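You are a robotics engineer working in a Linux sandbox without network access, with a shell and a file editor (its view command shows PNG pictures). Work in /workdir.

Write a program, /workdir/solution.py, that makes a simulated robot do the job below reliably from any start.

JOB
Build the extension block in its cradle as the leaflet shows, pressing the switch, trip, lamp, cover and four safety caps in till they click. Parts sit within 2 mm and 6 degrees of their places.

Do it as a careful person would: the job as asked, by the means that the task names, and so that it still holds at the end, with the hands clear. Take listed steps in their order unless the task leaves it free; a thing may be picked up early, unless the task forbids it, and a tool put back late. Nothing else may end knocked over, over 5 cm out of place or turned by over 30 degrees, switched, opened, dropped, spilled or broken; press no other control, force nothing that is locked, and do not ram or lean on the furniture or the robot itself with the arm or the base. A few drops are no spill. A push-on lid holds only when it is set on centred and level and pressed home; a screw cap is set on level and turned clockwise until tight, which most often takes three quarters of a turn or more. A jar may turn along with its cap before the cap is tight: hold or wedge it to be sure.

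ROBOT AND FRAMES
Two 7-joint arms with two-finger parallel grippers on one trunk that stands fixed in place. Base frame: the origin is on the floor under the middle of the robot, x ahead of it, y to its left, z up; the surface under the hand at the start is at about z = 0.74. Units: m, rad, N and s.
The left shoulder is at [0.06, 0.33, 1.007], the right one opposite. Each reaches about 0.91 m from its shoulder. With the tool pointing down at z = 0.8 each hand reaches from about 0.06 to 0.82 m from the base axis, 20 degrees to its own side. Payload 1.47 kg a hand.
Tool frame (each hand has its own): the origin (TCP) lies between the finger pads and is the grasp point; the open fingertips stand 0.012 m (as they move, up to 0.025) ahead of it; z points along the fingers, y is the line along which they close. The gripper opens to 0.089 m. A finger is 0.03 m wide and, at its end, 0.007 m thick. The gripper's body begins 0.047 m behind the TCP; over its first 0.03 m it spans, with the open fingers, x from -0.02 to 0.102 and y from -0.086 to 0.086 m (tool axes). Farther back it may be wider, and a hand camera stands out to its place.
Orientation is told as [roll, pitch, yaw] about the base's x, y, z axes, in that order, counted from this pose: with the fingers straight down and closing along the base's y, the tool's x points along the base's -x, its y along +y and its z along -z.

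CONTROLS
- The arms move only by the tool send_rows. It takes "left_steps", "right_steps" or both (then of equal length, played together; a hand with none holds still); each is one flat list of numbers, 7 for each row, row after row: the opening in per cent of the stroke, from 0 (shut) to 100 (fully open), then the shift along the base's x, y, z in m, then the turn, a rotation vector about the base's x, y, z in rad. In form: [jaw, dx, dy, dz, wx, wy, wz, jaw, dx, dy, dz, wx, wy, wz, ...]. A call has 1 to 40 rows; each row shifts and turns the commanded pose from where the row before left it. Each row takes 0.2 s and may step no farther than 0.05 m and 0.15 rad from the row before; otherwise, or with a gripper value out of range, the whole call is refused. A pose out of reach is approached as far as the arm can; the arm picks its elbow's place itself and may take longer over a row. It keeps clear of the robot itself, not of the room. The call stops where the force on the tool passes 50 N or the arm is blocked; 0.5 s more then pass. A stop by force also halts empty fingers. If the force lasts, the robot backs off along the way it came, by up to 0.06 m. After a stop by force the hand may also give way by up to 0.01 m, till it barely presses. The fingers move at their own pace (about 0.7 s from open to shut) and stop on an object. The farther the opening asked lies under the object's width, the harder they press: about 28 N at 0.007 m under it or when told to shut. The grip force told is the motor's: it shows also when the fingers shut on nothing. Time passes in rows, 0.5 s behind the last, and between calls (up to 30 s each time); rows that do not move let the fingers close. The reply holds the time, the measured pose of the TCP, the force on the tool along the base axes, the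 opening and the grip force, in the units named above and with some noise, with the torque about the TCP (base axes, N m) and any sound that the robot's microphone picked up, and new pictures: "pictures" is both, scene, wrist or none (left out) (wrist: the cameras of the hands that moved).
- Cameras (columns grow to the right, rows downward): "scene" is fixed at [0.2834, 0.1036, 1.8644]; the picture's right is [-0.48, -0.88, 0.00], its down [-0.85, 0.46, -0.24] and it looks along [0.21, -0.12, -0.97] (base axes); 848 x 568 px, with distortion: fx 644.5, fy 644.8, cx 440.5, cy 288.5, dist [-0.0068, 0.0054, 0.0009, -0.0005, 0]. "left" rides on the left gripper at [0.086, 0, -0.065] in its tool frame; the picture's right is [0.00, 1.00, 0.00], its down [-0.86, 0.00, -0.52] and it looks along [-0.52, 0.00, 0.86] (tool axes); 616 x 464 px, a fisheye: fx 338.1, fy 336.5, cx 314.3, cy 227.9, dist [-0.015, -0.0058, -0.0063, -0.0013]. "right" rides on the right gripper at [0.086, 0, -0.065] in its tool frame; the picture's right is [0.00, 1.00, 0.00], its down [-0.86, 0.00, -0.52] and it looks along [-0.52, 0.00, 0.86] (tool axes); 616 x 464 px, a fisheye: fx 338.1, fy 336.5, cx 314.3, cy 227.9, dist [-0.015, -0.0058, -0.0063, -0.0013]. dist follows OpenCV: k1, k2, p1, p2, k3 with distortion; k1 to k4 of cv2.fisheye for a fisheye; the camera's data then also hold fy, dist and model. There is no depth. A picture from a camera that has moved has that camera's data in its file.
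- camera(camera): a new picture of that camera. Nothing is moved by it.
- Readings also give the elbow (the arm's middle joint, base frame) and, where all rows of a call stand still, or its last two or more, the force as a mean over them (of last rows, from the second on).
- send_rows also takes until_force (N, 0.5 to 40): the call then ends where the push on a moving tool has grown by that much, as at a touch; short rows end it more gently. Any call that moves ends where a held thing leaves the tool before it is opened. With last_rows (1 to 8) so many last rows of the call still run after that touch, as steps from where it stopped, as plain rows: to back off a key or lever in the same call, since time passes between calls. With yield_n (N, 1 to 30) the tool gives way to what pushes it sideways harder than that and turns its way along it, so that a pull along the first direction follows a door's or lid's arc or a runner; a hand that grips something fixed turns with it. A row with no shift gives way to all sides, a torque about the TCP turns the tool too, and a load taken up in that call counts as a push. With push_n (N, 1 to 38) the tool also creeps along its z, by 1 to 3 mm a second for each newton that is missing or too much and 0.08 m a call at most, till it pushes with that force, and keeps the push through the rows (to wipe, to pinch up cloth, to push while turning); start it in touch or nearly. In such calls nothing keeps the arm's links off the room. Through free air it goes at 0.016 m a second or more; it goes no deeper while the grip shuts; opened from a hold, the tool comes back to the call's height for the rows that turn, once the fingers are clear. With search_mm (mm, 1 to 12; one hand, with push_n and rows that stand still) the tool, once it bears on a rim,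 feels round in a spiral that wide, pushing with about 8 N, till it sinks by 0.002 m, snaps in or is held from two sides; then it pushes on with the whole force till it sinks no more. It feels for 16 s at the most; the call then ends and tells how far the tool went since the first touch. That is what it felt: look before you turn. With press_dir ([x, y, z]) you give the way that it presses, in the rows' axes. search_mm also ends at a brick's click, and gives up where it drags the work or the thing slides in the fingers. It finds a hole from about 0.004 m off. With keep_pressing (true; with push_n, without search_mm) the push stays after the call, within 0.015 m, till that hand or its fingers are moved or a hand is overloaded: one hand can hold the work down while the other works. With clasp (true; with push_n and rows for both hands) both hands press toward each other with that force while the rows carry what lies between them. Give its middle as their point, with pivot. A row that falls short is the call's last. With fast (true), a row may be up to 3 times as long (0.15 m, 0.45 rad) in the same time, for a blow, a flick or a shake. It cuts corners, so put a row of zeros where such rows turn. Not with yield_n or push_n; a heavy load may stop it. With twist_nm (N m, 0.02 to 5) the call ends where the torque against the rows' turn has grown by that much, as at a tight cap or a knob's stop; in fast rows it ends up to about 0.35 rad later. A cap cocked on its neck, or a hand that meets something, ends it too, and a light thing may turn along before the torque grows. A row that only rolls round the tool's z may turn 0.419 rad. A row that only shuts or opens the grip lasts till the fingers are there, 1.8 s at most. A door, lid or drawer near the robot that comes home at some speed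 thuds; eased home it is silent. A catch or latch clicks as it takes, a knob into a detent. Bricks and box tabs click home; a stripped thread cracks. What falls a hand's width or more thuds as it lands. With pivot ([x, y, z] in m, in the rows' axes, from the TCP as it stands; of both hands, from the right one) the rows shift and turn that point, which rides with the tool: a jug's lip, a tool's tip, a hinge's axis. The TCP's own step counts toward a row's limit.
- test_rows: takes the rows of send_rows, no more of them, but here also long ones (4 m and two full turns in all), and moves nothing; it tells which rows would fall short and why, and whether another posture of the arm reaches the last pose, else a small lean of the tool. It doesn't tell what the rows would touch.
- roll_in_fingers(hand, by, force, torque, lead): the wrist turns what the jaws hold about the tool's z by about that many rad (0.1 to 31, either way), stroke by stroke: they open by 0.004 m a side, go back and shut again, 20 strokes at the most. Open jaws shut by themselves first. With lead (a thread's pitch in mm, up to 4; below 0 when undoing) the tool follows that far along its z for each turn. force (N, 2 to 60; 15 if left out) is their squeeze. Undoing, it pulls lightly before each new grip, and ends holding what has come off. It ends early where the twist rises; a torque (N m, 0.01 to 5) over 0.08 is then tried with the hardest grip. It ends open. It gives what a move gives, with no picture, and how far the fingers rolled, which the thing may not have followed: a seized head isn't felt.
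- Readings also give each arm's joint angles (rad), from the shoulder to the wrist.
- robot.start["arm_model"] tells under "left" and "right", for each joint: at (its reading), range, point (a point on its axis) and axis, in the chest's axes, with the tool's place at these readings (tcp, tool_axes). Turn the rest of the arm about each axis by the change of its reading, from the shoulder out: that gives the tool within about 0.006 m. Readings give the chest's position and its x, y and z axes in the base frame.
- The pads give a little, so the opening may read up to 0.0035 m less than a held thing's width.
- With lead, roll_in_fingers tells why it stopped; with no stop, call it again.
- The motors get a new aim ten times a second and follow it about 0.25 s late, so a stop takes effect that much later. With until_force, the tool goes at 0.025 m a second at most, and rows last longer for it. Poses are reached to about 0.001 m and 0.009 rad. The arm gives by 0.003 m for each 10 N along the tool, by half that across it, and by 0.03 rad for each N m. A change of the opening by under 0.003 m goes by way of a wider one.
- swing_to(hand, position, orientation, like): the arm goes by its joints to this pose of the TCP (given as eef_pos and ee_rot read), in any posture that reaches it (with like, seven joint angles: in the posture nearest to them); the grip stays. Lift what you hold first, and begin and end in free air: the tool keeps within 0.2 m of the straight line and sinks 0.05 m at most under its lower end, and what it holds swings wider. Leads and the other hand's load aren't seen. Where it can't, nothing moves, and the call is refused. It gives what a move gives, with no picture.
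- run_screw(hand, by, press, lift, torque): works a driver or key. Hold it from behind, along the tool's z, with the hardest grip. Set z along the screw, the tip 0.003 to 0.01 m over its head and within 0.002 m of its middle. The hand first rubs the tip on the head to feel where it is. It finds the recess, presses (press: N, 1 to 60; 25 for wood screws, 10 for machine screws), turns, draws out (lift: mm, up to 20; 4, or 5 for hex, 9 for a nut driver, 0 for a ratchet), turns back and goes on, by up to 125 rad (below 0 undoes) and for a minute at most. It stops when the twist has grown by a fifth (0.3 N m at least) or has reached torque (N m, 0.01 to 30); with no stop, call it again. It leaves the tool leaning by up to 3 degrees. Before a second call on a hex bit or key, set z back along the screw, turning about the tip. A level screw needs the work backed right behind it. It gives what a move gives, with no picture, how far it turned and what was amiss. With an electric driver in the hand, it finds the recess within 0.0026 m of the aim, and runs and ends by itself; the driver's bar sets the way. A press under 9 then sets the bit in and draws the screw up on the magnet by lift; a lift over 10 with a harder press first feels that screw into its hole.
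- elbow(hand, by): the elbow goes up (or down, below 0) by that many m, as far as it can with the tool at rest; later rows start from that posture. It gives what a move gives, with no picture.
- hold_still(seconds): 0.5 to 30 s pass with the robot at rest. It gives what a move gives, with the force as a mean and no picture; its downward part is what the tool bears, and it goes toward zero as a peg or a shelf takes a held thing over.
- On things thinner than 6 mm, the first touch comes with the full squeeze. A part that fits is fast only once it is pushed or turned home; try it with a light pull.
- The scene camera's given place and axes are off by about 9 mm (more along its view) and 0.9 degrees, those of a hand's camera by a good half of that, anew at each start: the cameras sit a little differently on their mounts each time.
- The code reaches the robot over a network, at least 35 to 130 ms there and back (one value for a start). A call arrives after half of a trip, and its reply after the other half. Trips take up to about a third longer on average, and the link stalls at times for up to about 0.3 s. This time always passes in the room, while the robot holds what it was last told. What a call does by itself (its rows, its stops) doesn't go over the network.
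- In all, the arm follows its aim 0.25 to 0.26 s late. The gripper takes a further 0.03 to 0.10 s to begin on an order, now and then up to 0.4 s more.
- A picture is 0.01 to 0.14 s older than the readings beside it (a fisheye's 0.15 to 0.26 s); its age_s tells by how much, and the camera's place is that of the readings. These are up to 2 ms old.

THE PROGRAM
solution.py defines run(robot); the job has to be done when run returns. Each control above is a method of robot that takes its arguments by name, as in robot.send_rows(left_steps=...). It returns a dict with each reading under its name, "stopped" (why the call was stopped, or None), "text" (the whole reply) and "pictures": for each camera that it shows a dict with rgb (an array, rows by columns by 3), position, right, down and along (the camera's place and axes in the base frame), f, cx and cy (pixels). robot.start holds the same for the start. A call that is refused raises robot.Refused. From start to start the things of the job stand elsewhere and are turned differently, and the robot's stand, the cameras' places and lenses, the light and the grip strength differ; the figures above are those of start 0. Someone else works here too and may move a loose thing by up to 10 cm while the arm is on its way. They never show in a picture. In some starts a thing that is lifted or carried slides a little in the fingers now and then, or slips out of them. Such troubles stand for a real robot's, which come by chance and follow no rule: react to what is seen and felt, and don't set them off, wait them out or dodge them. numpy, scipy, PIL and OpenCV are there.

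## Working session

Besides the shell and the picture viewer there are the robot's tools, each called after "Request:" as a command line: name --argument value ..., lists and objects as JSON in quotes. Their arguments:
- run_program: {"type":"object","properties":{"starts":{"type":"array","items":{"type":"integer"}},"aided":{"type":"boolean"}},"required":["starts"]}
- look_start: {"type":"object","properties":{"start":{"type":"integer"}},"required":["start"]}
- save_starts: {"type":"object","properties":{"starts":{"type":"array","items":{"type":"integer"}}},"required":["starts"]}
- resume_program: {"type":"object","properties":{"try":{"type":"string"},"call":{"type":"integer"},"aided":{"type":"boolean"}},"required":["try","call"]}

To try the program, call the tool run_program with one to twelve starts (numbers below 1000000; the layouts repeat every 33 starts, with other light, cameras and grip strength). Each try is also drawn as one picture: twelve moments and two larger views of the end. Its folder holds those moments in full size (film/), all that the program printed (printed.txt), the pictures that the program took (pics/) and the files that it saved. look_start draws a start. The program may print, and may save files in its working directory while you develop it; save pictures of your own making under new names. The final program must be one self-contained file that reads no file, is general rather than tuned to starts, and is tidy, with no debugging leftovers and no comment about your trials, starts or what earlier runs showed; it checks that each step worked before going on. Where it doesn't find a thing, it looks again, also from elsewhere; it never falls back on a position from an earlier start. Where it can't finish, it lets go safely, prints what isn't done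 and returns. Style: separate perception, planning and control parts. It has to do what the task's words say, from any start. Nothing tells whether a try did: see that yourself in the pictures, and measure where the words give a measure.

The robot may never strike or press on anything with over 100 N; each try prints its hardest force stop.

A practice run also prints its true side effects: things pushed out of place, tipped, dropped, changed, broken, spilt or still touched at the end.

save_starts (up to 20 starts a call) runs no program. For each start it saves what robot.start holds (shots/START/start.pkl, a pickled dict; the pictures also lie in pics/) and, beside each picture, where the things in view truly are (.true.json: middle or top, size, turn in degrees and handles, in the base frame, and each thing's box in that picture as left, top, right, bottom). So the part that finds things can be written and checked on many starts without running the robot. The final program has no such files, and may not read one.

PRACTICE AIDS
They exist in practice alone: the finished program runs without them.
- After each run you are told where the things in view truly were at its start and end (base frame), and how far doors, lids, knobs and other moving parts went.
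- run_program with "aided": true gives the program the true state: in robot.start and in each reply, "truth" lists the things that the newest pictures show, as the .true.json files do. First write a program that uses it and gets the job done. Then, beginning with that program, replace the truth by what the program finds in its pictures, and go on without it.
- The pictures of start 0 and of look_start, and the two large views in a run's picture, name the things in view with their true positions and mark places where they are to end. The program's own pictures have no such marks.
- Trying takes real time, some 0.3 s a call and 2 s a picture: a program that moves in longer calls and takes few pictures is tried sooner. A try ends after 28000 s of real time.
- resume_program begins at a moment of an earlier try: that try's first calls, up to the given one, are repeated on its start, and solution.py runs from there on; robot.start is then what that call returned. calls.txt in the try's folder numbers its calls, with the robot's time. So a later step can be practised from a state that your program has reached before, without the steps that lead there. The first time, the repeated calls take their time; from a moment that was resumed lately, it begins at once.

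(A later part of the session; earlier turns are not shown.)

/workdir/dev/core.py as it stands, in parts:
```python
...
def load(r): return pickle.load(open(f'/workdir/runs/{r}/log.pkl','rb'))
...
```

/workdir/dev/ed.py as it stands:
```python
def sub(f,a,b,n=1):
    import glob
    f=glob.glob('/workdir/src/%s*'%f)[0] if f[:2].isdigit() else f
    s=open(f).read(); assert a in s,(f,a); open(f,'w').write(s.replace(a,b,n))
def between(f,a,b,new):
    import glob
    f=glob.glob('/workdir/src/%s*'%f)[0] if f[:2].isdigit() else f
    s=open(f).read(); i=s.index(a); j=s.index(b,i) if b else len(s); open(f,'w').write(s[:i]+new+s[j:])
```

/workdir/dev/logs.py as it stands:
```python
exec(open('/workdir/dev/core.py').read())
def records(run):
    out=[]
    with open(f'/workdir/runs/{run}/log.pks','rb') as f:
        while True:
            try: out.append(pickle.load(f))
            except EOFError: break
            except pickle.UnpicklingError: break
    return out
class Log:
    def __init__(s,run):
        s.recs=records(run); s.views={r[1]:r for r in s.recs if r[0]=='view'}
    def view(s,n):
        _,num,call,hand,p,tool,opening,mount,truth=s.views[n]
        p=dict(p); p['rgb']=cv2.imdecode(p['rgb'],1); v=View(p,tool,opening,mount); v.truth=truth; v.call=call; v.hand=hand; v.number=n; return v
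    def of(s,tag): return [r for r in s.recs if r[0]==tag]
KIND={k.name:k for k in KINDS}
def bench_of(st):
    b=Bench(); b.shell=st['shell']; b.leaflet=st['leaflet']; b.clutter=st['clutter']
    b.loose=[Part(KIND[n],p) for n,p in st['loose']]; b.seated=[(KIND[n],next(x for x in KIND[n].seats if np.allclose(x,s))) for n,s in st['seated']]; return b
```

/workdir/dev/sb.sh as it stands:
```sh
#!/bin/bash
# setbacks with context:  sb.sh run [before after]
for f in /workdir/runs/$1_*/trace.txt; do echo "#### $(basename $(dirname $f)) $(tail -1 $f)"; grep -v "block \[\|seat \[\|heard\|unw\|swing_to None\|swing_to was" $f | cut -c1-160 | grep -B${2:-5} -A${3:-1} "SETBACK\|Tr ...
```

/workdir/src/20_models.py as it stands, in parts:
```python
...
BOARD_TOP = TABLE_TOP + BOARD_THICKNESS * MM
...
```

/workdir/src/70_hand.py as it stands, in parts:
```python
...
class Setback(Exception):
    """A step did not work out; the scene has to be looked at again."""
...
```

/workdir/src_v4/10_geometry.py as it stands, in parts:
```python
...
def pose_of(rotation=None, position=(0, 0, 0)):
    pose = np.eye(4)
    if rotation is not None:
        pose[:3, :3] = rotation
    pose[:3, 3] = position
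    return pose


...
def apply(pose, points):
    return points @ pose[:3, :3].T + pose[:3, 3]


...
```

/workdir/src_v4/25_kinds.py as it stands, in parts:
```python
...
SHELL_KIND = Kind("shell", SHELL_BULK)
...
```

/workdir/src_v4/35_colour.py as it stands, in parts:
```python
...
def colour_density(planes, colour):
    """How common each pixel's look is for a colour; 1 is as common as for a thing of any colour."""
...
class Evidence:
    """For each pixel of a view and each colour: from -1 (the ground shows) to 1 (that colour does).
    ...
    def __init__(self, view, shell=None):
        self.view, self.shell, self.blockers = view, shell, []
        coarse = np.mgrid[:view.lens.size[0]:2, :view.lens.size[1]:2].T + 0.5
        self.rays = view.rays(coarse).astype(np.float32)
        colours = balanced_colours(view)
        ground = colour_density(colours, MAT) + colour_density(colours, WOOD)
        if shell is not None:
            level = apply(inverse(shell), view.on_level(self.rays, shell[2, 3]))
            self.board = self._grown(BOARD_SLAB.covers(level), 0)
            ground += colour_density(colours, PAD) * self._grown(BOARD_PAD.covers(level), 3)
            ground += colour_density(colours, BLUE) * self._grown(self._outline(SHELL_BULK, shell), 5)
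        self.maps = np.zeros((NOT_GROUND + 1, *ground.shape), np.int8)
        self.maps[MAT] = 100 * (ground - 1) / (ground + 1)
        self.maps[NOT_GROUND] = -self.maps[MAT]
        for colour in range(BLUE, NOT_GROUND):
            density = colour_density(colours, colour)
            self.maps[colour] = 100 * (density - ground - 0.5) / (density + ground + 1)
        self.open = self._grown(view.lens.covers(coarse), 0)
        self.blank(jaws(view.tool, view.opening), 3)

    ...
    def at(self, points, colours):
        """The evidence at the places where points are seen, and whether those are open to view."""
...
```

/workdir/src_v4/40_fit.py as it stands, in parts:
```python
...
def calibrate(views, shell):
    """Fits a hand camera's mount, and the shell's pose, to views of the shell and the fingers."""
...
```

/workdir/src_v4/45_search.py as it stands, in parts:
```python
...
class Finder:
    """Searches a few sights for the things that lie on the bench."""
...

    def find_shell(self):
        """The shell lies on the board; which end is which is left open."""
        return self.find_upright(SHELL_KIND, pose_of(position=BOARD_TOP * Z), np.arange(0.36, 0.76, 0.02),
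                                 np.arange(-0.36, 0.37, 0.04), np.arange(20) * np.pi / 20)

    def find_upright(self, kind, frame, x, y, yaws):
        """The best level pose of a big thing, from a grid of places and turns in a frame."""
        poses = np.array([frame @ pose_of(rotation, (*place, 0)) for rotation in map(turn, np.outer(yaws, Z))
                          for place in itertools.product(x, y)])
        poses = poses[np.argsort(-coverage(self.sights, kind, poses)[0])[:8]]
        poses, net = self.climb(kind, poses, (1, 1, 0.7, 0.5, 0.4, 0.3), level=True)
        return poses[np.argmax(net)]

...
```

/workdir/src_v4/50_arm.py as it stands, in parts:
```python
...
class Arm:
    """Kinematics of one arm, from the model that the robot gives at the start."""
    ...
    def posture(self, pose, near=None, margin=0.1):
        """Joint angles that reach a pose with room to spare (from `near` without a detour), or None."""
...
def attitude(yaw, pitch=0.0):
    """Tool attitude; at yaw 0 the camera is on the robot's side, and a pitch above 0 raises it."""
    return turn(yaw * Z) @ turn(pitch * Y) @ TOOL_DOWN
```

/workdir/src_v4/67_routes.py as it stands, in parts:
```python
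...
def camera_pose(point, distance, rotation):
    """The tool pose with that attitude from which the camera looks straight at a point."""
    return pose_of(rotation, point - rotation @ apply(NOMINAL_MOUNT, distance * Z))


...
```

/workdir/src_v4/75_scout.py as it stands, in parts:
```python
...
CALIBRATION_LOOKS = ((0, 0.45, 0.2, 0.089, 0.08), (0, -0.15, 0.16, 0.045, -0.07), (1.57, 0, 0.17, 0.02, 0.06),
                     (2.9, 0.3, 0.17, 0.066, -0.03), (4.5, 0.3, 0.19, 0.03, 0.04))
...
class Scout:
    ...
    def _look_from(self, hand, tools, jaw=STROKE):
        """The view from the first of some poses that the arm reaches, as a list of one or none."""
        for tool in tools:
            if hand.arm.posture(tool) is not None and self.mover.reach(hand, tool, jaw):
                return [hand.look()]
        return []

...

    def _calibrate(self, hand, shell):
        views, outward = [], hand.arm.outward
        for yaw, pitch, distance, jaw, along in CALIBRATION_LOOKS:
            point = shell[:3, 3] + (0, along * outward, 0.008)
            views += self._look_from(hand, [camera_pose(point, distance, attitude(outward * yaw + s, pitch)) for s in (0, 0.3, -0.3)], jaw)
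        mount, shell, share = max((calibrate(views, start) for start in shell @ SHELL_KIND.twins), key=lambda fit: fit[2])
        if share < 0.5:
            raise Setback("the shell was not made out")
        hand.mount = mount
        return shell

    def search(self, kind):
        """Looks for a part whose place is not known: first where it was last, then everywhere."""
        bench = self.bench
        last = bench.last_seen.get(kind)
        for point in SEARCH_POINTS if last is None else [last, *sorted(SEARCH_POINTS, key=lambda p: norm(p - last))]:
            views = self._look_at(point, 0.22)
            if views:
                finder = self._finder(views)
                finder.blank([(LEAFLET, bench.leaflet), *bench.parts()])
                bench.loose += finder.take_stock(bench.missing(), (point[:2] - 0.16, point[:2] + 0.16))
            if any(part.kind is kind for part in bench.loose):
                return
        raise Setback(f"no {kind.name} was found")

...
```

```bash
cd /workdir; cat src/50_arm* src/55_bench* src/70_hand*
```

```text
# ======================================================================================
# Planning: what an arm can reach
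# ======================================================================================

TOOL_DOWN = np.diag([-1.0, 1.0, -1.0])


class Arm:
    """Kinematics of one arm, from the model that the robot gives at the start."""

    EASY_POSTURE = np.array([0, 0.3, 0, 1.8, 0, 1.2, 0])
    STRETCHED_ELBOW = 0.45
    WRIST, REACH = 0.247, 0.725

    def __init__(self, start, side):
        model = start["arm_model"][side]
        chest = pose_of(np.transpose(start["chest axes"]), start["chest position"])
        self.readings = np.array(model["at"])
        self.points = apply(chest, np.array(model["point"]))
        self.axes = unit(np.array(model["axis"])) @ chest[:3, :3].T
        self.tool = tool_pose(start, side)
        self.limits = np.array(model["range"])
        self.limits[3, 0] = self.STRETCHED_ELBOW
        self.shoulder = self.points[0]
        self.outward = np.sign(self.shoulder[1])

    def forward(self, joints):
        """The tool's pose, and a point on each joint's axis with that axis."""
        rotation, shift = np.eye(3), np.zeros(3)
        points, axes = np.empty((7, 3)), np.empty((7, 3))
        for k, change in enumerate(joints - self.readings):
            points[k], axes[k] = rotation @ self.points[k] + shift, rotation @ self.axes[k]
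            rotation = rotation @ turn(self.axes[k] * change)
            shift = points[k] - rotation @ self.points[k]
        return pose_of(rotation, shift) @ self.tool, points, axes

    def posture(self, pose, near=None, margin=0.1):
        """Joint angles that reach a pose with room to spare (from `near` without a detour), or None."""
        wrist = pose[:3, 3] - self.WRIST * pose[:3, 2] - self.shoulder
        if not 0.1 < norm(wrist) < self.REACH:
            return None
        joints = self._first_guess(pose, wrist) if near is None else near.copy()
        pull = np.array([0, 0, 1.0, 0, 0.4, 0, 0]) if near is None else np.zeros(7)
        for count in range(40):
            tool, points, axes = self.forward(joints)
            miss = step_between(tool, pose) * (1, 1, 1, 0.25, 0.25, 0.25)
            if norm(miss) < 2e-4 and (count > 8 or near is not None):
                break
            slopes = np.vstack([np.cross(axes, tool[:3, 3] - points).T, 0.25 * axes.T])
            solver = slopes.T @ np.linalg.inv(slopes @ slopes.T + 1e-4 * np.eye(6))
            excess = joints - np.clip(joints, self.limits[:, 0] + 0.45, self.limits[:, 1] - 0.45)
            wish = -(0.5 * pull * joints + excess) * (count < 10 and near is None)
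            change = solver @ (miss - slopes @ wish) + wish
            joints += change * min(1.0, 0.4 / np.abs(change).max())
            if near is None:
                joints[6] = (joints[6] + np.pi) % (2 * np.pi) - np.pi
        else:
            return None
        inside = (joints > self.limits[:, 0] + margin) & (joints < self.limits[:, 1] - margin)
        return joints if inside.all() else None

    def _first_guess(self, pose, wrist):
        joints = self.EASY_POSTURE.copy()
        joints[0] = np.arctan2(wrist[1], wrist[0]) * self.axes[0, 2]
        tool, _, axes = self.forward(joints)
        aligned = pose_of(shortest_turn(tool[:3, 2], pose[:3, 2]) @ tool[:3, :3])
        joints[6] = turn_between(aligned, pose) @ pose[:3, 2] * np.sign(axes[6] @ tool[:3, 2])
        return joints

    def strain(self, tools):
        """A guess at how hard each pose is: a stretched arm, or the last joint near its stop."""
        wrists = tools[..., :3, 3] - self.WRIST * tools[..., :3, 2] - self.shoulder
        reach = norm(wrists)
        facing = np.einsum("...j,...jk->...k", wrists * (1, 1, 0), tools[..., :3, :2])
        from_stop = np.abs(np.arctan2(facing[..., 1], -facing[..., 0]))
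        costs = (np.maximum(reach - 0.67, 0) / 0.04) ** 2 + 2 * np.maximum(1 - from_stop / 0.5, 0)
        return np.where(reach < self.REACH - 0.008, costs, np.inf)

    def reaches(self, tool, *others):
        """Whether the arm takes a pose with its wrist well bent, and goes on from there to each of the others."""
        joints = self.posture(tool, margin=0.15)
        return joints is not None and abs(joints[5]) > 0.25 \
            and all(self.posture(other, near=joints) is not None for other in others)

    def attitudes(self, start, joints, goal, posture):
        """A function that blends one attitude into another the way round that the last joint can go."""
        roll = Z * (posture[6] - joints[6]) * np.sign(self.axes[6] @ self.tool[:3, 2])
        rest = turn_between(start, goal @ pose_of(turn(-roll)))
        return lambda share: turn(share * rest) @ start[:3, :3] @ turn(share * roll), norm(rest + start[:3, :3] @ roll)


def tool_pose(reply, side):
    attitude = Rotation.from_euler("xyz", reply[f"{side}_ee_rot"]).as_matrix()
    return pose_of(attitude @ TOOL_DOWN, reply[f"{side}_eef_pos"])


def attitude(yaw, pitch=0.0):
    """Tool attitude; at yaw 0 the camera is on the robot's side, and a pitch above 0 raises it."""
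    return turn(yaw * Z) @ turn(pitch * Y) @ TOOL_DOWN


# ======================================================================================
# Planning: the bench as far as it is known, and where there is room on it
# ======================================================================================

LEAST_SPARE = 0.004


class Bench:
    """All that has been found so far."""

    def __init__(self):
        self.shell = self.leaflet = None
        self.loose, self.seated, self.last_seen = [], [], {}
        self.clutter = np.empty((0, 3))

    def parts(self, but=()):
        """The bodies of the seated and the loose parts, but for some parts or seats."""
        skipped = set(map(id, but))
        return ([(kind.shape, self.shell @ seat) for kind, seat in self.seated if id(seat) not in skipped]
                + [part.body for part in self.loose if id(part) not in skipped])

    @property
    def covered(self):
        return any(kind is COVER_KIND for kind, _ in self.seated)

    def seat(self, part, seat):
        self.loose.remove(part)
        self.seated.append((part.kind, seat))

    def unseat(self, kind, seat):
        self.seated = [entry for entry in self.seated if entry[1] is not seat]
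        self.loose.append(Part(kind, self.shell @ seat))

    def relief(self, but=(), also=()):
        fixtures = (BOARD, self.shell), (SHELL, self.shell), (LEAFLET, self.leaflet)
        return Relief([body for body in fixtures if body[1] is not None] + self.parts(but) + list(also), self.clutter)

    def lose(self, part):
        """A part no longer lies where it did."""
        self.loose.remove(part)
        self.last_seen[part.kind] = part.centre

    def missing(self):
        """The kinds of the parts whose places are not known."""
        known = [kind for kind, _ in self.seated] + [part.kind for part in self.loose]
        return [kind for kind in KINDS for _ in kind.seats[known.count(kind):]]


def jaw_clouds(cloud, openings, leads):
    """Points of both fingers or knuckles in the tool frame, for each of many openings."""
    one = cloud + np.stack([0 * openings, openings / 2, leads], axis=-1)[:, None]
    return np.concatenate([one, one * (-1, -1, 1)], axis=1).astype(np.float32)


def hand_cloud(opening, load=None):
    """Points all over a gripper and what it holds, in the tool frame."""
    bodies = gripper(np.eye(4), opening) + ([load.body] if load else [])
    return np.vstack([apply(pose, shape.cloud) for shape, pose in bodies])


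class Relief:
    """The height of the bench at every millimetre, with margins of several widths round all things."""

    def __init__(self, bodies=(), clutter=np.empty((0, 3)), floor=TABLE_TOP):
        self.heights = np.full(np.round(np.ptp(WORK_AREA, axis=0) / MM).astype(int), floor, np.float32)
        for shape, pose in bodies:
            for solid in shape.solids:
                self._add(solid, pose)
        self.tight = self._grown(1, 0.7)
        np.maximum.at(self.heights, self.cells(clutter), clutter[:, 2])
        self.snug, self.roomy, self.wide = self._grown(3, 1.2), self._grown(6, 2), self._grown(8, 6)

    def cells(self, points):
        cells = ((points[..., :2] - np.float32(WORK_AREA[0])) / MM + 0.5).astype(np.int32)
        return tuple(cells[..., k].clip(0, self.heights.shape[k] - 1) for k in range(2))

    def _add(self, solid, pose):
        rows, columns = self.cells(apply(pose, solid.corners))
        window = np.s_[rows.min():rows.max() + 1, columns.min():columns.max() + 1]
        x, y = (low + cells * MM for low, cells in zip(WORK_AREA[0], np.ogrid[window]))
        top, bottom = np.inf, -np.inf
        for a, b, c, d in solid.planes @ inverse(pose):
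            if c > -1e-7:
                top = np.minimum(top, -(a * x + b * y + d) / max(c, 1e-7))
            else:
                bottom = np.maximum(bottom, -(a * x + b * y + d) / c)
        self.heights[window] = np.maximum(self.heights[window], np.where(top >= bottom, top, 0))

    def _grown(self, aside, above):
        return cv2.dilate(self.heights, np.ones((2 * aside + 1, 2 * aside + 1), np.uint8)) + np.float32(above * MM)

    def _depths(self, tools, clouds, *layers):
        """How far the clouds at each pose reach down into each layer."""
        points = apply_all(tools.astype(np.float32), clouds.astype(np.float32))
        cells = self.cells(points)
        return [(layer[cells] - points[..., 2]).max(axis=1) for layer in layers]

    def lift(self, tools, cloud, aside=25, above=15):
        """How much higher each pose has to be for a cloud to pass well clear of everything."""
        return self._depths(tools, cloud, self._grown(aside, above))[0]

    def crowding(self, tools, widths, spare=LEAST_SPARE):
        """How tight the room is at each pose for jaws that open so much wider; infinite where they would touch."""
        costs = np.zeros(len(tools))
        openings = widths + spare
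        leads = np.maximum(fingertip_lead(widths), fingertip_lead(openings))
        for finger, knuckle, palm in ((FINGER_BULK.corners, KNUCKLE.corners, PALM.corners), (FINGER_BULK.cloud, KNUCKLE.cloud, PALM.cloud)):
            free = np.flatnonzero(np.isfinite(costs))
            for some in np.array_split(free, len(free) * len(finger) // 50000 + 1):
                fingers, knuckles = (jaw_clouds(cloud, openings[some], leads[some]) for cloud in (finger, knuckle))
                tight, snug, roomy = self._depths(tools[some], fingers, self.tight, self.snug, self.roomy)
                grazing, near = self._depths(tools[some], knuckles, self.snug, self.wide)
                body, = self._depths(tools[some], palm, self.wide)
                costs[some] = np.where(np.max([tight - MM, grazing, body], axis=0) > 0, np.inf,
                                       4 * tight.clip(0) / MM + 1.5 * (snug > 0) + 0.7 * (roomy > 0) + 0.4 * near.clip(0) / MM)
        return costs

    def slides(self, shape, start, end, shifts):
        """Those of the shifts for which a thing has a free way from its pose, and room in the pose in which it ends."""
        core = shape.middle + (shape.cloud[::4] - shape.middle) * (1 - 0.003 / shape.size)
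        for pose, share in [(end, 1), *((start, share) for share in np.linspace(0.04, 0.96, 24))]:
            poses = shifted(np.repeat(pose[None], len(shifts), axis=0), share * shifts)
            shifts = shifts[self._depths(poses, core, self.heights)[0] < 0.002]
        return shifts

    def free_spots(self, kind, rest, near):
        """For each of a dozen headings, the roomiest pose on the mat near a point."""
        room = MM * cv2.distanceTransform((self.heights < TABLE_TOP + MM).astype(np.uint8), cv2.DIST_L2, 3)
        places = np.mgrid[0.34:0.5:0.015, -0.3:0.3:0.015, TABLE_TOP:1].reshape(3, -1).T
        spots = []
        for pose in turned_copies(rest, 12):
            rooms = room[self.cells(apply(pose, kind.shape.cloud[::5]) + places[:, None])].min(axis=1)
            best = np.argmax(np.minimum(rooms, 0.06) - 0.15 * norm(places[:, :2] - near) - (rooms < 0.012))
            if rooms[best] >= 0.012:
                spots.append(shifted(pose, places[best]))
        return spots


# ======================================================================================
# Control: the hands
# ======================================================================================

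SHUT = 0.0015
MOST_ROWS = 40
OPEN_AIR = np.array([(0.5, 0.3, 0.94), (0.52, 0.3, 1.02), (0.43, 0.33, 0.92)])
ROW_GRAIN = np.repeat([1e-4, 1e-3], 3)  # rows are sent in steps that the robot takes without rounding


class Setback(Exception):
    """A step did not work out; the scene has to be looked at again."""


class Link:
    """The robot, with its hands, its latest readings and how many latches it has heard take and let go."""

    def __init__(self, robot):
        self.robot, self.readings = robot, robot.start
        self.hands = [Hand(self, index) for index in range(2)]
        self.clicks = self.pops = 0

    def call(self, control, **arguments):
        try:
            self.readings = getattr(self.robot, control)(**arguments)
        except self.robot.Refused as refusal:
            raise Setback(f"{control} was refused: {refusal}") from None
        if self.readings["stopped"]:
            for hand in self.hands:
                hand.aim = hand.pose
        sounds = str(self.readings.get("heard"))
        self.clicks += sounds.count("snap") + sounds.count("click")
        self.pops += sounds.count("pop")
        return self.readings


class Hand:
    """Moves one tool and keeps track of the pose and opening that it was told, and of what it holds."""

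    def __init__(self, link, index):
        self.link, self.index, self.side = link, index, ("left", "right")[index]
        self.arm = Arm(link.robot.start, self.side)
        self.mount = NOMINAL_MOUNT
        self.aim, self.jaw, self.load = self.pose, STROKE, None

    @property
    def pose(self):
        return tool_pose(self.link.readings, self.side)

    @property
    def joints(self):
        return np.array(self.link.readings[f"{self.side}_joint angles"])

    @property
    def opening(self):
        return self.link.readings[f"{self.side}_width"]

    @property
    def wound_up(self):
        """Whether the arm has drifted into a posture with little room left in its joints."""
        return np.abs(self.joints[[0, 2, 4]]).max() > 2

    def look(self):
        self.follow([self.aim] * 2, pictures="wrist")
        return View(self.link.readings["pictures"][self.side], self.pose, self.opening, self.mount)

    def set_jaw(self, opening):
        self.jaw = min(opening, STROKE)
        self.follow([self.aim])

    def _rows(self, poses):
        """The argument that takes the tool through some poses, and the aims on the way."""
        rows, aims = [], [self.aim]
        for pose in poses:
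            step = np.round(step_between(aims[-1], pose) / ROW_GRAIN) * ROW_GRAIN
            rows += [100 * self.jaw / STROKE, *step.tolist()]
            aims.append(nudged(aims[-1], step))
        return {f"{self.side}_steps": rows}, aims

    def can_follow(self, poses):
        rows = self._rows(poses[::-math.ceil(len(poses) / MOST_ROWS)][::-1])[0]
        return "short" not in self.link.robot.test_rows(**rows)["text"]

    def follow(self, poses, **options):
        """Sends the tool through the poses, a row each. Tells whether it came to the last."""
        for first in range(0, len(poses), MOST_ROWS):
            rows, aims = self._rows(poses[first:first + MOST_ROWS])
            reply = self.link.call("send_rows", **rows, **options)
            arrived = not reply["stopped"] and "out of reach" not in reply["text"]
            self.aim = aims[-1] if arrived else self.pose
            if "row's line" in str(reply["stopped"]):
                way = [pose for start, end in itertools.pairwise(aims) for pose in line(start, end, ROW_GRAIN[0])]
                self.aim = way[np.argmin(norm(np.array(way)[:, :3, 3] - self.aim[:3, 3]))]
            if self.load and self.opening < SHUT:
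                raise Setback(f"the {self.load.kind.name} slipped out of the fingers")
            if not arrived:
                return False
        return True

    def glide(self, goal, step=0.025, **options):
        """A straight move, by at most `step` a row."""
        return self.follow(line(self.aim, goal, step), **options)

    def swing(self, goal):
        """Goes to a pose by the joints, into the plainest posture. Tells whether the robot found a way."""
        angles = Rotation.from_matrix(goal[:3, :3] @ TOOL_DOWN).as_euler("xyz")
        try:
            reply = self.link.call("swing_to", hand=self.side, position=goal[:3, 3].tolist(),
                                   orientation=angles.tolist(), like=self.arm.posture(goal).tolist())
        except Setback:
            return False
        self.aim = self.pose if reply["stopped"] else goal
        return not reply["stopped"]


class Mover:
    """Takes a hand across the bench while the other one waits at its side."""

    def __init__(self, hands, bench, planner):
        self.hands, self.bench, self.planner = hands, bench, planner

    def parking(self, hand):
        return pose_of(attitude(1.2 * hand.arm.outward), (0.33, 0.5 * hand.arm.outward, 0.97))

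    def parked(self, hand):
        return norm(hand.aim[:3, 3] - self.parking(hand)[:3, 3]) < 0.02

    def park(self, hand):
        if not self.parked(hand):
            self.travel(hand, self.parking(hand), alone=False)

    def travel(self, hand, goal, jaw=None, alone=True):
        if not self.reach(hand, goal, jaw, alone):
            self.planner.failures.append((hand.index, goal))
            raise Setback(f"the {hand.side} arm found no way to its goal")

    def reach(self, hand, goal, jaw=None, alone=True):
        """Goes to a pose and sets the jaws on the way. Tells whether it got there."""
        if alone:
            self.park(self.hands[1 - hand.index])
        if not hand.wound_up and self._go(hand, goal, jaw) and not hand.wound_up:
            return True
        self._unwind(hand)
        return self._go(hand, goal, jaw)

    def _unwind(self, hand):
        """Takes the arm to an easy posture in open air; where it finds no way, with the tool turned straight down first."""
        places, rotation = OPEN_AIR * (1, hand.arm.outward, 1), hand.aim[:3, :3]
        for place in places:
            if not self._go(hand, pose_of(rotation, place)):
                hand.glide(shifted(hand.aim, Z * max(0, place[2] - hand.aim[2, 3])))
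            if any(hand.swing(pose_of(attitude(np.pi), end)) for end in places):
                return
            rotation = shortest_turn(rotation[:, 2], -Z) @ rotation

    def _go(self, hand, goal, jaw=None):
        other, jaw = self.hands[1 - hand.index], hand.jaw if jaw is None else jaw
        cloud = np.vstack([hand_cloud(hand.opening, hand.load), hand_cloud(max(jaw, hand.opening * bool(hand.load)))])
        relief = self.bench.relief(also=gripper(other.aim, other.opening))
        for rise, onward in routes(hand.arm, hand.joints, hand.aim, goal, cloud, relief):
            if hand.can_follow(rise + onward):
                if not hand.follow(rise):
                    break
                hand.jaw = jaw
                return hand.follow(onward)
        return False
```

```bash
cd /workdir; cat dev/core.py dev/ed.py; cat build.py; ls shots/12 shots/12/pics; python - <<'E'
import json
t=json.load(open('/workdir/shots/12/pics/000_scene.true.json'))
print(type(t)); print(str(t)[:900])
E
```

```text
import glob,sys,os,pickle,time
os.environ.setdefault('OMP_NUM_THREADS','1'); os.environ.setdefault('OPENBLAS_NUM_THREADS','1')
for _f in sorted(glob.glob('/workdir/src/*.py')): exec(compile(open(_f).read(),_f,'exec'))
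np.set_printoptions(precision=3,suppress=True,linewidth=200)
_R0=np.diag([-1.,1,-1])
def toolpose(last,h): return pose_of(Rotation.from_euler('xyz',last[h+'_ee_rot']).as_matrix()@_R0,last[h+'_eef_pos'])
def campose(p):
    M=np.array([p['right'],p['down'],p['along']]).T
    u,_,vt=np.linalg.svd(M); return pose_of(u@vt,p['position'])
def load(r): return pickle.load(open(f'/workdir/runs/{r}/log.pkl','rb'))
def mkview(e,mount=NOMINAL_MOUNT,mode='tool'):
    tag,h,o,last=e; p=o['pictures'][h]
    T=toolpose(last,h) if mode=='tool' else campose(p)@inverse(NOMINAL_MOUNT)
    v=View(p,T,last[h+'_width'],mount); v.tag=tag; v.hand=h; v.truth=o.get('truth'); v.last=last; v.pic=p
    return v
def overlay(view,bodies,S=4,pad=15,box=None,gamma=0.7,block=True,res=False):
    P=[];ED=[]
    for sh,po in bodies:
        e=Edges(view,sh,po,([b for b in view.fingers() if sh is not FINGER]+[b for b in bodies if b[1] is not po]) if block else ()); e.locate(po); P.append(e.pixels); ED.append(e)
    A=np.vstack(P)
    if box is None:
        if len(A)==0: return np.zeros((10,10,3),np.uint8)
        lo=np.maximum(A.min(0)-pad,0).astype(int); hi=np.minimum(A.max(0)+pad,view.lens.size).astype(int)
    else: lo=np.array(box[:2]); hi=np.array(box[2:])
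    im=view.rgb[lo[1]:hi[1],lo[0]:hi[0],::-1]
    im=cv2.resize((255*(im/255.)**gamma).astype(np.uint8),None,fx=S,fy=S,interpolation=cv2.INTER_CUBIC)
    for k,e in enumerate(ED):
        for q,a in zip(e.pixels,e.along):
            u=(q-lo+0.5)*S-0.5; d=a*S*0.5
            cv2.line(im,tuple(((u-d)*16).astype(int)),tuple(((u+d)*16).astype(int)),[(0,0,255),(255,0,255),(0,255,255),(0,255,0)][k%4],1,cv2.LINE_AA,4)
    return np.ascontiguousarray(im[::-1,::-1])
def tile(ims,out,W=1900):
    rows=[];cur=[];w=0
    for i in ims:
        i=i[:,:W]
        if w+i.shape[1]>W and cur: rows.append(cur);cur=[];w=0
        cur.append(i);w+=i.shape[1]
    rows.append(cur)
    R=[]
    for r in rows:
        H=max(i.shape[0] for i in r); a=np.hstack([cv2.copyMakeBorder(i,0,H-i.shape[0],0,0,0) for i in r]); R.append(a)
    W=max(a.shape[1] for a in R)
    cv2.imwrite(out,np.vstack([cv2.copyMakeBorder(a,0,0,0,W-a.shape[1],0) for a in R]))
def sub(f,a,b,n=1):
    import glob
    f=glob.glob('/workdir/src/%s*'%f)[0] if f[:2].isdigit() else f
    s=open(f).read(); assert a in s,(f,a); open(f,'w').write(s.replace(a,b,n))
def between(f,a,b,new):
    import glob
    f=glob.glob('/workdir/src/%s*'%f)[0] if f[:2].isdigit() else f
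    s=open(f).read(); i=s.index(a); j=s.index(b,i) if b else len(s); open(f,'w').write(s[:i]+new+s[j:])
import glob,sys
files=sorted(glob.glob('/workdir/src/*.py'))+['/workdir/'+a for a in sys.argv[1:]]
open('/workdir/solution.py','w').write(''.join(open(f).read() for f in files).rstrip()+'\n')
shots/12:
pics
start.pkl

shots/12/pics:
000_left.json
000_left.png
000_left.true.json
000_right.json
000_right.png
000_right.true.json
000_scene.json
000_scene.png
000_scene.true.json
<class 'dict'>
{'time_s': 0.0, 'things': [{'name': 'brass contact rail', 'centre': [0.703, -0.125, 0.756], 'size': [0.156, 0.006, 0.015], 'yaw': -90.0, 'tilt': 0, 'foot_top_z': [0.749, 0.764], 'box': [486, 269, 542, 328]}, {'name': 'brass contact rail', 'centre': [0.745, -0.125, 0.756], 'size': [0.156, 0.006, 0.015], 'yaw': -90.0, 'tilt': 0, 'foot_top_z': [0.749, 0.764], 'box': [507, 262, 565, 319]}, {'name': 'white terminal block', 'centre': [0.779, -0.073, 0.756], 'size': [0.014, 0.024, 0.015], 'yaw': -68.0, 'tilt': 0, 'foot_top_z': [0.749, 0.764], 'box': [527, 258, 542, 274]}, {'name': 'grey cord entry', 'centre': [0.538, 0.036, 0.749], 'size': [0.009, 0.022, 0.018], 'yaw': 107.0, 'tilt': 0, 'foot_top_z': [0.74, 0.758], 'box': [368, 270, 382, 285]}, {'name': 'grey outlet insert', 'centre': [0.726, 0.284, 0.755], 'size': [0.034, 0.045, 0.029], 'yaw': -72.0, 'tilt': 0, 'foot_top_z': [0.74, 0.769], 'bo
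```

```bash
cd /workdir; cat dev/trace.py; ls runs | tail -30 | tr '\n' ' '; df -h . | tail -1
```

```text
# ---- development hooks
import pickle as _pk, time as _tm, traceback as _tb, zlib as _zl
np.set_printoptions(precision=1, suppress=True, linewidth=200)
_LOG = open('trace.txt', 'w', buffering=1); _PIC = open('log.pks', 'wb'); _S = {'n': 0, 'pic': 0, 'tag': ''}
_KEY = {'contact rail':'rail','terminal block':'terminal','cord entry':'entry','switch':'switch','trip':'trip','lamp':'lamp','outlet insert':'insert','cover':'cover','safety cap':'cap'}
def _say(*a): print('%4d %5.0f' % (_S['n'], _S.get('clock', 0)), *a, file=_LOG)
def _dump(*a): _pk.dump(a, _PIC); _PIC.flush()
def _true(kind, pose):
    c = kind.centre(pose); ts = [t for t in _S.get('truth') or [] if _KEY[kind.name] in t['name']]
    if not ts: return ''
    t = min(ts, key=lambda t: norm(c - t['centre']))
    return 'err%s tilt %.0f/%d' % ((c - t['centre']) * 1000, np.degrees(np.arccos(np.clip(pose[2, 2], -1, 1))), t['tilt'])
def _q(s): return 'f%.2f r%.2f s%.2f' % (s.fill, s.rim, s.sharp)
def _v(a): return '[' + ' '.join('%.1f' % x for x in a) + ']'
def _wrap(cls, name, after=None, before=None):
    old = getattr(cls, name)
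    def new(self, *a, **k):
        if before: before(self, *a, **k)
        r = old(self, *a, **k)
        if after: after(r, self, *a, **k)
        return r
    setattr(cls, name, new)
def _called(r, self, control, **k):
    _S['n'] += 1; _S['clock'] = r['clock']
    if r.get('truth'): _S['truth'] = r['truth']
    if r.get('heard'): _say('   heard', r['heard'])
    if r['stopped'] and 'until_force' in k and 'changed by as much' not in r['stopped'] and 'touch' not in r['stopped']: _say('   ?', r['stopped'][:110])
    if r['stopped'] and 'until_force' not in k or 'out of reach' in r['text'] or control != 'send_rows':
        _say('   !!', control, r['stopped'], [l for l in r['text'].split('\n') if not l.startswith(('left_', 'right_', 'clock', 'chest', 'truth'))][:4])
_wrap(Link, 'call', _called)
def _looked(v, hand):
    _S['pic'] += 1; v.number = _S['pic']; p = dict(hand.link.readings['pictures'][hand.side]); p['rgb'] = cv2.imencode('.png', v.rgb)[1]
    _dump('view', v.number, _S['n'], hand.index, p, v.tool, v.opening, hand.mount, hand.link.readings.get('truth'))
_wrap(Hand, 'look', _looked)
def _state(b): return dict(shell=b.shell, leaflet=b.leaflet, loose=[(p.kind.name, p.pose) for p in b.loose], seated=[(k.name, s) for k, s in b.seated], clutter=b.clutter)
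def _surveyed(r, sc):
    _say('survey', len(sc.bench.loose), 'missing', [k.name for k in sc.bench.missing()], 'shell', sc.bench.shell[:3, 3] * 1000, 'clutter', len(sc.bench.clutter), 'cpu %.0f' % _tm.process_time())
    _dump('survey', _state(sc.bench), [h.mount for h in sc.hands])
_wrap(Scout, 'survey', _surveyed)
_wrap(Scout, '_calibrate', lambda r, sc, hand, shell: _say('cal', hand.side, r[:3, 3] * 1000, 'from', shell[:3, 3] * 1000))
_wrap(Scout, 'search', lambda r, sc, kind: _say('  found', kind.name, [(p.centre * 1000) for p in sc.bench.loose if p.kind is kind]), lambda sc, kind: _say('  search', kind.name))
def _nums(f): return [s.view.number for s in f.sights]
def _ident(r, f, part, radius):
    _say('  seen', _nums(f), *((_v(r.centre * 1000), _true(part.kind, r.pose), _q(r)) if r else [None])); _dump('identify', _nums(f), part.kind.name, part.pose, r and r.pose, _state(_S['job'].bench))
_wrap(Finder, 'identify', _ident)
_wrap(Job, 'advance', None, lambda j, kind, seat: (_S.update(job=j), _say('==', kind.name, seat[:2, 3] * 1000, 'cpu %.0f' % _tm.process_time())))
def _desc(s):
    g = inverse(s.pose) @ s.tool
    return '%s t%.0f c%s tip%s' % ('LR'[s.hand], np.degrees(np.arccos(np.clip(-s.tool[2, 2], -1, 1))), 'xyz'[np.argmax(abs(g[:3, 1]))], (apply(g, Z * fingertip_lead(s.width)) * 1000).round().astype(int).tolist())
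def _planned(p, pl, part, *a, **k):
    _say('  plan', p and '%.1f %s %s-> %s %s' % (p.cost, _desc(p.pick), 'HANDOVER ' if p.handover else '', _desc(p.place), 'SEAT' if p.seats else 'mat%s' % (p.place.pose[:2, 3] * 1000)))
_wrap(Planner, 'plan', _planned); _wrap(Planner, 'clearing', _planned)
_wrap(Planner, 'dragging', lambda r, pl, part: r and _say('  drag', 'LR'[r[0].hand], r[0].tool[:3, 3] * 1000, 'by', (r[1].tool[:3, 3] - r[0].tool[:3, 3]) * 1000))
_wrap(Scout, 'recheck', lambda r, sc, part, hand, f: _say('  recheck', (part.centre - apply(inverse(r), part.centre)) * 1000, _true(part.kind, part.pose)))
_wrap(Fitter, '_seize', lambda r, ft, hand, kind, st, tool: _say('  seized w%.1f/%.1f' % (hand.opening * 1000, st.width * 1000), 'miss', apply(inverse(hand.pose), tool[:3, 3]) * 1000))
def _held(r, f, kind, pose, tool):
    d = step_between(*[inverse(tool) @ p @ pose_of(position=kind.shape.middle) for p in (pose, r.pose)])
    _say('  held', _nums(f), d[:3] * 1000, np.degrees(d[3:]), _q(r), _true(kind, r.pose), 'prior', _true(kind, pose)); _dump('held', _nums(f), kind.name, pose, tool, r.pose, _state(_S['job'].bench))
_wrap(Finder, 'find_held', _held)
def _force(h): return np.array(h.link.readings[h.side + '_wrist_force'])
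_wrap(Fitter, '_sink', lambda r, ft, hand, tool, force, step: _say('  sink', force, 'left %.1f' % (r * 1000), (hand.pose[:2, 3] - tool[:2, 3]) * 1000))
_wrap(Fitter, '_insert', lambda r, ft, hand, tool, probes: _say('  pushed', r, (hand.pose[:3, 3] - tool[:3, 3]) * 1000, 'F', _force(hand)))
def _seated(r, f, kind, pose, sur):
    d, a = kind.offset(r.pose, pose)
    _say('  seat', _nums(f), (r.centre - kind.centre(pose)) * 1000, '%.1f deg' % np.degrees(a), _q(r), 'true', _true(kind, pose)); _dump('seat', _nums(f), kind.name, pose, r.pose, _state(_S['job'].bench))
_wrap(Finder, 'find_seated', _seated)
_wrap(Fitter, 'press', lambda r, ft, k, s: _say('  pressed', k.name, r))
_wrap(Finder, 'follow', lambda r, f, shape, pose, sur: _say('  block', _nums(f), (r[0][:2, 3] - pose[:2, 3]) * 1000, 'yaw %.1f n %.0f share %.2f' % (turn_between(pose, r[0])[2] * 1000, r[1], r[2])))
_wrap(Scout, 'audit', lambda r, sc: _say('  audit', [k.name for k, _ in r]))
def _followed(r, h, poses, **k):
    d = step_between(h.aim, h.pose); _dump('call', _S['n'], h.index, h.aim, h.pose, _force(h), h.opening, h.jaw, len(poses), k, h.link.readings['stopped'], h.link.readings['text'] if not r else None, h.joints)
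_wrap(Hand, 'follow', _followed)
_wrap(Mover, '_unwind', lambda r, m, h: _say('  unwound', h.side, h.joints), lambda m, h: _say('  unwind', h.side, h.joints))
_old_init = Setback.__init__
def _init(self, *a): _old_init(self, *a); _say('  SETBACK', *a)
Setback.__init__ = _init
_run = run
def run(robot):
    try: _run(robot)
    except Exception: _say(_tb.format_exc()); raise
    finally: _say('END cpu %.0f' % _tm.process_time(), 'rss', __import__('resource').getrusage(0).ru_maxrss // 1024)
019_start10 020_start0 020_start14 020_start17 020_start18 020_start22 020_start23 020_start28 020_start31 021_start0 022_start0 023_start0 024_start0 025_start0 025_start11 025_start14 025_start2 025_start3 025_start5 025_start6 025_start8 026_start11 027_start12 027_start13 027_start15 027_start16 027_start19 027_start20 027_start24 027_start25 /dev/vda        252G  6.0G   76G   8% /
```

```bash
cd /workdir; cat > dev/c10.py <<'E'
exec(open('/workdir/dev/core.py').read())
import json
st=pickle.load(open('/workdir/shots/12/start.pkl','rb'))
arms=[Arm(st,s) for s in ('left','right')]
for x in (0.523,0.573,0.623,0.66):
  for y in (-0.16,-0.125,-0.075,-0.025,0.025,0.075,0.12):
    row=[]
    for arm in arms:
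        o=arm.outward; r=''
        for yaw,pitch,distance,jaw,along in CALIBRATION_LOOKS:
            got='-'
            for k,(al,p) in enumerate([(along,pitch),((along+0.12)/2,pitch),(0.12,pitch),(0.12,pitch+0.3*np.sign(-np.cos(yaw)))]):
                point=np.array([x,y,BOARD_TOP])+(0,al*o,0.008)
                if any(arm.posture(camera_pose(point,distance,attitude(o*yaw+s,p))) is not None for s in (0,.3,-.3)): got=str(k);break
            r+=got
        row.append(r)
    print(x,y,row)
E
python dev/c10.py; for f in runs/027_*/trace.txt; do grep -h "cal \|survey" $f | cut -c1-150; done
```

```text
0.523 -0.16 ['00000', '00000']
0.523 -0.125 ['00000', '00000']
0.523 -0.075 ['00000', '00000']
0.523 -0.025 ['00000', '00000']
0.523 0.025 ['00000', '00000']
0.523 0.075 ['00000', '00000']
0.523 0.12 ['00000', '00000']
0.573 -0.16 ['31000', '00000']
0.573 -0.125 ['20000', '00000']
0.573 -0.075 ['00000', '00000']
0.573 -0.025 ['00000', '00000']
0.573 0.025 ['00000', '00000']
0.573 0.075 ['00000', '00000']
0.573 0.12 ['00000', '20000']
0.623 -0.16 ['31001', '00000']
0.623 -0.125 ['31000', '00000']
0.623 -0.075 ['30000', '00000']
0.623 -0.025 ['30000', '30000']
0.623 0.025 ['30000', '30000']
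0.623 0.075 ['00000', '30000']
0.623 0.12 ['00000', '31000']
0.66 -0.16 ['-1202', '30000']
0.66 -0.125 ['31102', '30000']
0.66 -0.075 ['31000', '30000']
0.66 -0.025 ['30000', '30000']
0.66 0.025 ['30000', '30000']
0.66 0.075 ['30000', '31000']
0.66 0.12 ['30000', '31001']
  13    28 cal left [ 625.7 -123.2  749.2] from [ 622.3 -135.3  749. ]
  35    80 cal right [ 623.  -124.7  749.5] from [ 625.7 -123.2  749.2]
  35    80 survey 13 missing ['cord entry', 'trip', 'outlet insert'] shell [ 624.4 -124.   749.4] clutter 28945 cpu 104
  19    43 cal left [522.8 -74.8 749.1] from [522.4 -80.  749. ]
  44   113 cal right [523.1 -74.8 749.2] from [522.8 -74.8 749.1]
  44   113 survey 16 missing [] shell [522.9 -74.8 749.1] clutter 11730 cpu 89
  19    40 cal left [572.8  75.1 749. ] from [570.3  73.2 749. ]
  41    99 cal right [572.8  75.5 749.2] from [572.8  75.1 749. ]
  41    99 survey 16 missing [] shell [572.8  75.3 749.1] clutter 15928 cpu 87
  22    46 cal left [573.   75.3 749.1] from [571.4  83.6 749. ]
  41    91 cal right [572.8  75.3 749.1] from [573.   75.3 749.1]
  41    91 survey 16 missing [] shell [572.9  75.3 749.1] clutter 15966 cpu 86
  19    37 cal left [ 522.9 -124.7  749.3] from [ 523.9 -131.5  749. ]
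  44   103 cal right [ 523.1 -124.8  749.7] from [ 522.9 -124.7  749.3]
  44   103 survey 16 missing [] shell [ 523.  -124.7  749.5] clutter 14545 cpu 86
  22    48 cal left [522.6  25.  749.3] from [520.1  22.  749. ]
  41    92 cal right [523.   25.3 749.4] from [522.6  25.  749.3]
  41    92 survey 16 missing [] shell [522.8  25.1 749.3] clutter 9505 cpu 89
  19    42 cal left [ 522.9 -124.8  749.1] from [ 529.3 -134.3  749. ]
  44   106 cal right [ 523.  -124.7  749.2] from [ 522.9 -124.8  749.1]
  44   106 survey 16 missing [] shell [ 522.9 -124.8  749.1] clutter 14653 cpu 92
  19    44 cal left [572.9 -74.8 749.3] from [570.1 -80.6 749. ]
  41    99 cal right [573.  -74.8 749.3] from [572.9 -74.8 749.3]
  41    99 survey 16 missing [] shell [573.  -74.8 749.3] clutter 11833 cpu 91
```

```bash
cd /workdir; cat > /tmp/e1.py <<'E'
exec(open('/workdir/dev/ed.py').read())
sub('35','''        ground = colour_density(colours, MAT) + colour_density(colours, WOOD)
''','''        mat, wood = colour_density(colours, MAT), colour_density(colours, WOOD)
        ground = mat + wood
''')
sub('35','''        self.maps[NOT_GROUND] = -self.maps[MAT]
''','''        self.maps[NOT_GROUND] = -self.maps[MAT]
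        self.maps[WOOD] = 100 * (wood - mat) / (wood + mat + 1)
''')
between('45','    def find_shell(self):','    def find_upright','''    def find_shell(self):
        """The shell lies near the front edge of the board, which tells its two ends apart."""
        pose = self.find_upright(SHELL_KIND, pose_of(position=BOARD_TOP * Z), np.arange(0.36, 0.76, 0.02),
                                 np.arange(-0.36, 0.37, 0.04), np.arange(20) * np.pi / 20)
        behind = np.mgrid[-0.35:0.35:0.01, 0.07:0.17:0.01, 0:1].reshape(3, -1).T
        return max(pose @ SHELL_KIND.twins, key=lambda twin: sum(s.at(apply(twin, behind), WOOD)[0].sum() for s in self.sights))

''')
between('75','    def _calibrate(self','    def search','''    def _calibrate(self, hand, shell):
        """Trues up a hand's camera; where a look is too far, it aims at the shell's nearer end or leans the other way."""
        views, outward = [], hand.arm.outward
        for yaw, pitch, distance, jaw, along in CALIBRATION_LOOKS:
            choices = itertools.product((pitch, pitch - 0.3 * np.cos(yaw)), (along, 0.12), (0, 0.3, -0.3))
            views += self._look_from(hand, [camera_pose(shell[:3, 3] + (0, y * outward, 0.008), distance,
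                                                        attitude(outward * yaw + aside, lean)) for lean, y, aside in choices], jaw)
        if len(views) < 3:
            raise Setback(f"the {hand.side} hand could not look the shell over")
        mount, shell, share = calibrate(views, shell)
        if share < 0.5:
            raise Setback("the shell was not made out")
        hand.mount = mount
        return shell

''')
E
python /tmp/e1.py
cat > dev/c11.py <<'E'
exec(open('/workdir/dev/logs.py').read())
np.seterr(all='ignore')
behind = np.mgrid[-0.35:0.35:0.01, 0.07:0.17:0.01, 0:1].reshape(3, -1).T
for run in sys.argv[1:]:
    run=os.path.basename(run)
    L=Log(run)
    own=[L.view(n) for n in range(1,5)]
    f=Finder([Evidence(v,None) for v in own],None); s=f.find_shell()
    print(run,s[:3,3],s[:3,0],[round(sum(q.at(apply(t, behind), WOOD)[0].sum() for q in f.sights)) for t in s@SHELL_KIND.twins],flush=True)
E
python dev/c11.py runs/027_* runs/025_* runs/020_*
```

```text
027_start12 [ 0.622 -0.135  0.749] [ 0.018 -1.     0.   ] [706, -615]
027_start13 [ 0.522 -0.08   0.749] [-0.005 -1.     0.   ] [779, -701]
027_start15 [0.57  0.073 0.749] [-0.003 -1.     0.   ] [1085, -1017]
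027_start16 [0.571 0.084 0.749] [-0. -1.  0.] [1074, -1052]
027_start19 [ 0.524 -0.132  0.749] [ 0.039 -0.999  0.   ] [903, -610]
027_start20 [0.52  0.022 0.749] [-0.004 -1.     0.   ] [1160, -908]
027_start24 [ 0.529 -0.134  0.749] [ 0.043 -0.999  0.   ] [883, -570]
027_start25 [ 0.57  -0.081  0.749] [-0. -1.  0.] [848, -723]
025_start0 [ 0.522 -0.08   0.749] [ 0.01 -1.    0.  ] [868, -681]
025_start11 [0.626 0.084 0.749] [-0. -1.  0.] [932, -1078]
025_start14 [ 0.571 -0.031  0.749] [-0.003 -1.     0.   ] [846, -820]
025_start2 [ 0.622 -0.076  0.749] [-0. -1.  0.] [851, -804]
025_start3 [0.571 0.033 0.749] [ 0.005 -1.     0.   ] [964, -999]
025_start5 [ 0.526 -0.026  0.749] [ 0.014 -1.     0.   ] [978, -792]
025_start6 [0.576 0.024 0.749] [-0.006 -1.     0.   ] [998, -850]
025_start8 [0.574 0.085 0.749] [ 0.004 -1.     0.   ] [1116, -1032]
020_start0 [ 0.522 -0.078  0.749] [-0.001 -1.     0.   ] [874, -690]
020_start14 [ 0.57  -0.031  0.749] [-0. -1.  0.] [850, -821]
020_start17 [0.527 0.021 0.749] [ 0.01 -1.    0.  ] [1052, -908]
020_start18 [ 0.526 -0.021  0.749] [ 0.004 -1.     0.   ] [962, -865]
020_start22 [ 0.575 -0.027  0.749] [-0. -1.  0.] [988, -779]
020_start23 [ 0.569 -0.027  0.749] [-0.005 -1.     0.   ] [938, -857]
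020_start28 [0.52  0.019 0.749] [-0. -1.  0.] [1218, -829]
020_start31 [0.522 0.02  0.749] [-0.018 -1.     0.   ] [1065, -844]
```

```bash
cd /workdir; dev/sb.sh 027 6 2 | grep -v "027_start12" | awk '/####/{p=1} p' | sed -n '/027_start13/,$p' | cut -c1-170
```

```text
#### 027_start13  369   975 END cpu 273 rss 288
#### 027_start15  404  1096 END cpu 324 rss 252
 199   564   seized w44.9/45.2 miss [ 0.6  0.1 -1.2]
 202   569   held [62] [-0.1  0.2  0. ] [-0.1  1.4 -0. ] f0.63 r0.52 s0.68 err[-0.8  0.6 -0.4] tilt 2/0 prior err[-0.6  0.6 -0.3] tilt 0/0
 204   574   sink 5 left 0.7 [-0.3  0.3]
 205   575   pushed True [-0.1 -0.2  0.6] F [-1.6  1.1  6.7]
 209   580 == outlet insert [58.  0.] cpu 194
 213   589   seen [64, 65] None
 213   589   SETBACK the outlet insert is not where it was
 213   589 == outlet insert [58.  0.] cpu 197
 218   601   seen [66, 67] [775.2 63.5 758.6] err[ 0.2 -0.5 -0.4] tilt 13/13 f0.96 r0.94 s0.69
#### 027_start16  452  1112 END cpu 304 rss 297
 104   268 == cord entry [-130.8    0. ] cpu 123
 109   286   seen [34, 35] [458.2 86.8 748.7] err[ 0.2 -0.2 -0.3] tilt 0/0 f0.91 r0.92 s0.77
 109   286   plan 3.5 L t0 cx tip[0, 0, 13] -> L t0 cx tip[0, 0, 13] SEAT
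 111   298   recheck [-0.  0. -0.] err[ 0.2 -0.1 -0.3] tilt 0/0
 113   302   seized w9.0/8.7 miss [-0.4  0.3 -0.6]
 115   305    !! send_rows stopped in row 7 (left hand): the held thing left the tool; the commanded pose is now the measured one ["left joints allow a turn abo
 115   305   SETBACK the cord entry slipped out of the fingers
 115   305 == cord entry [-130.8    0. ] cpu 133
 123   323   audit []
#### 027_start19  357   881 END cpu 262 rss 292
#### 027_start20  380   957 END cpu 283 rss 233
#### 027_start24  444  1161 END cpu 349 rss 297
 185   490   held [57] [-0.5  0.1 -0.3] [-0.1 -1.8  0.3] f0.84 r0.57 s0.69 err[-0.2  0.1 -0.5] tilt 2/0 prior err[-0.  -0.4 -0.8] tilt 0/0
 187   495   sink 5 left 0.6 [-0.3 -0.4]
 188   496   pushed True [ 0.4 -0.3  0.6] F [-1.5  1.7  6.9]
 192   500 == outlet insert [18.  0.] cpu 196
 196   512   seen [59, 60] [360.4 22.5 754.1] err[-0.6  0.5 -0.9] tilt 0/0 f0.97 r0.88 s0.74
 196   512   plan 1.1 L t0 cy tip[0, 0, 16] -> L t0 cy tip[0, 0, 16] SEAT
 198   519   SETBACK the outlet insert does not lie as it seemed to
 198   519 == outlet insert [18.  0.] cpu 203
 202   527   seen [62, 63] None
 202   527   SETBACK the outlet insert is not where it was
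 202   527 == outlet insert [18.  0.] cpu 205
 206   539   seen [64, 65] [388.1 -57.6 754.0] err[ 0.1  0.4 -1. ] tilt 0/0 f0.93 r0.93 s0.66
--
 320   842   audit []
 324   857   seen [103, 104] [642.1 -388.8 756.7] err[ 0.1  0.2 -0.3] tilt 0/0 f0.93 r0.80 s0.69
 324   857   plan 0.9 R t0 cy tip[0, 0, 4] -> R t0 cy tip[0, 0, 4] SEAT
 326   874   recheck [ 0.3 -0.1  0.1] err[ 0.4  0.2 -0.2] tilt 0/0
 328   879   seized w58.0/58.4 miss [-0.1 -0.2  0.1]
 329   881    !! send_rows stopped in row 2 (right hand): the held thing left the tool; the commanded pose is now the measured one ["right joints allow a turn a
 329   881   SETBACK the cover slipped out of the fingers
 329   881 == cover [0. 0.] cpu 284
 337   903   audit []
#### 027_start25  374   963 END cpu 273 rss 290
```

```bash
cd /workdir; python build.py dev/trace.py; python -c "import ast;ast.parse(open('solution.py').read())"
```

```text
(no output)
```

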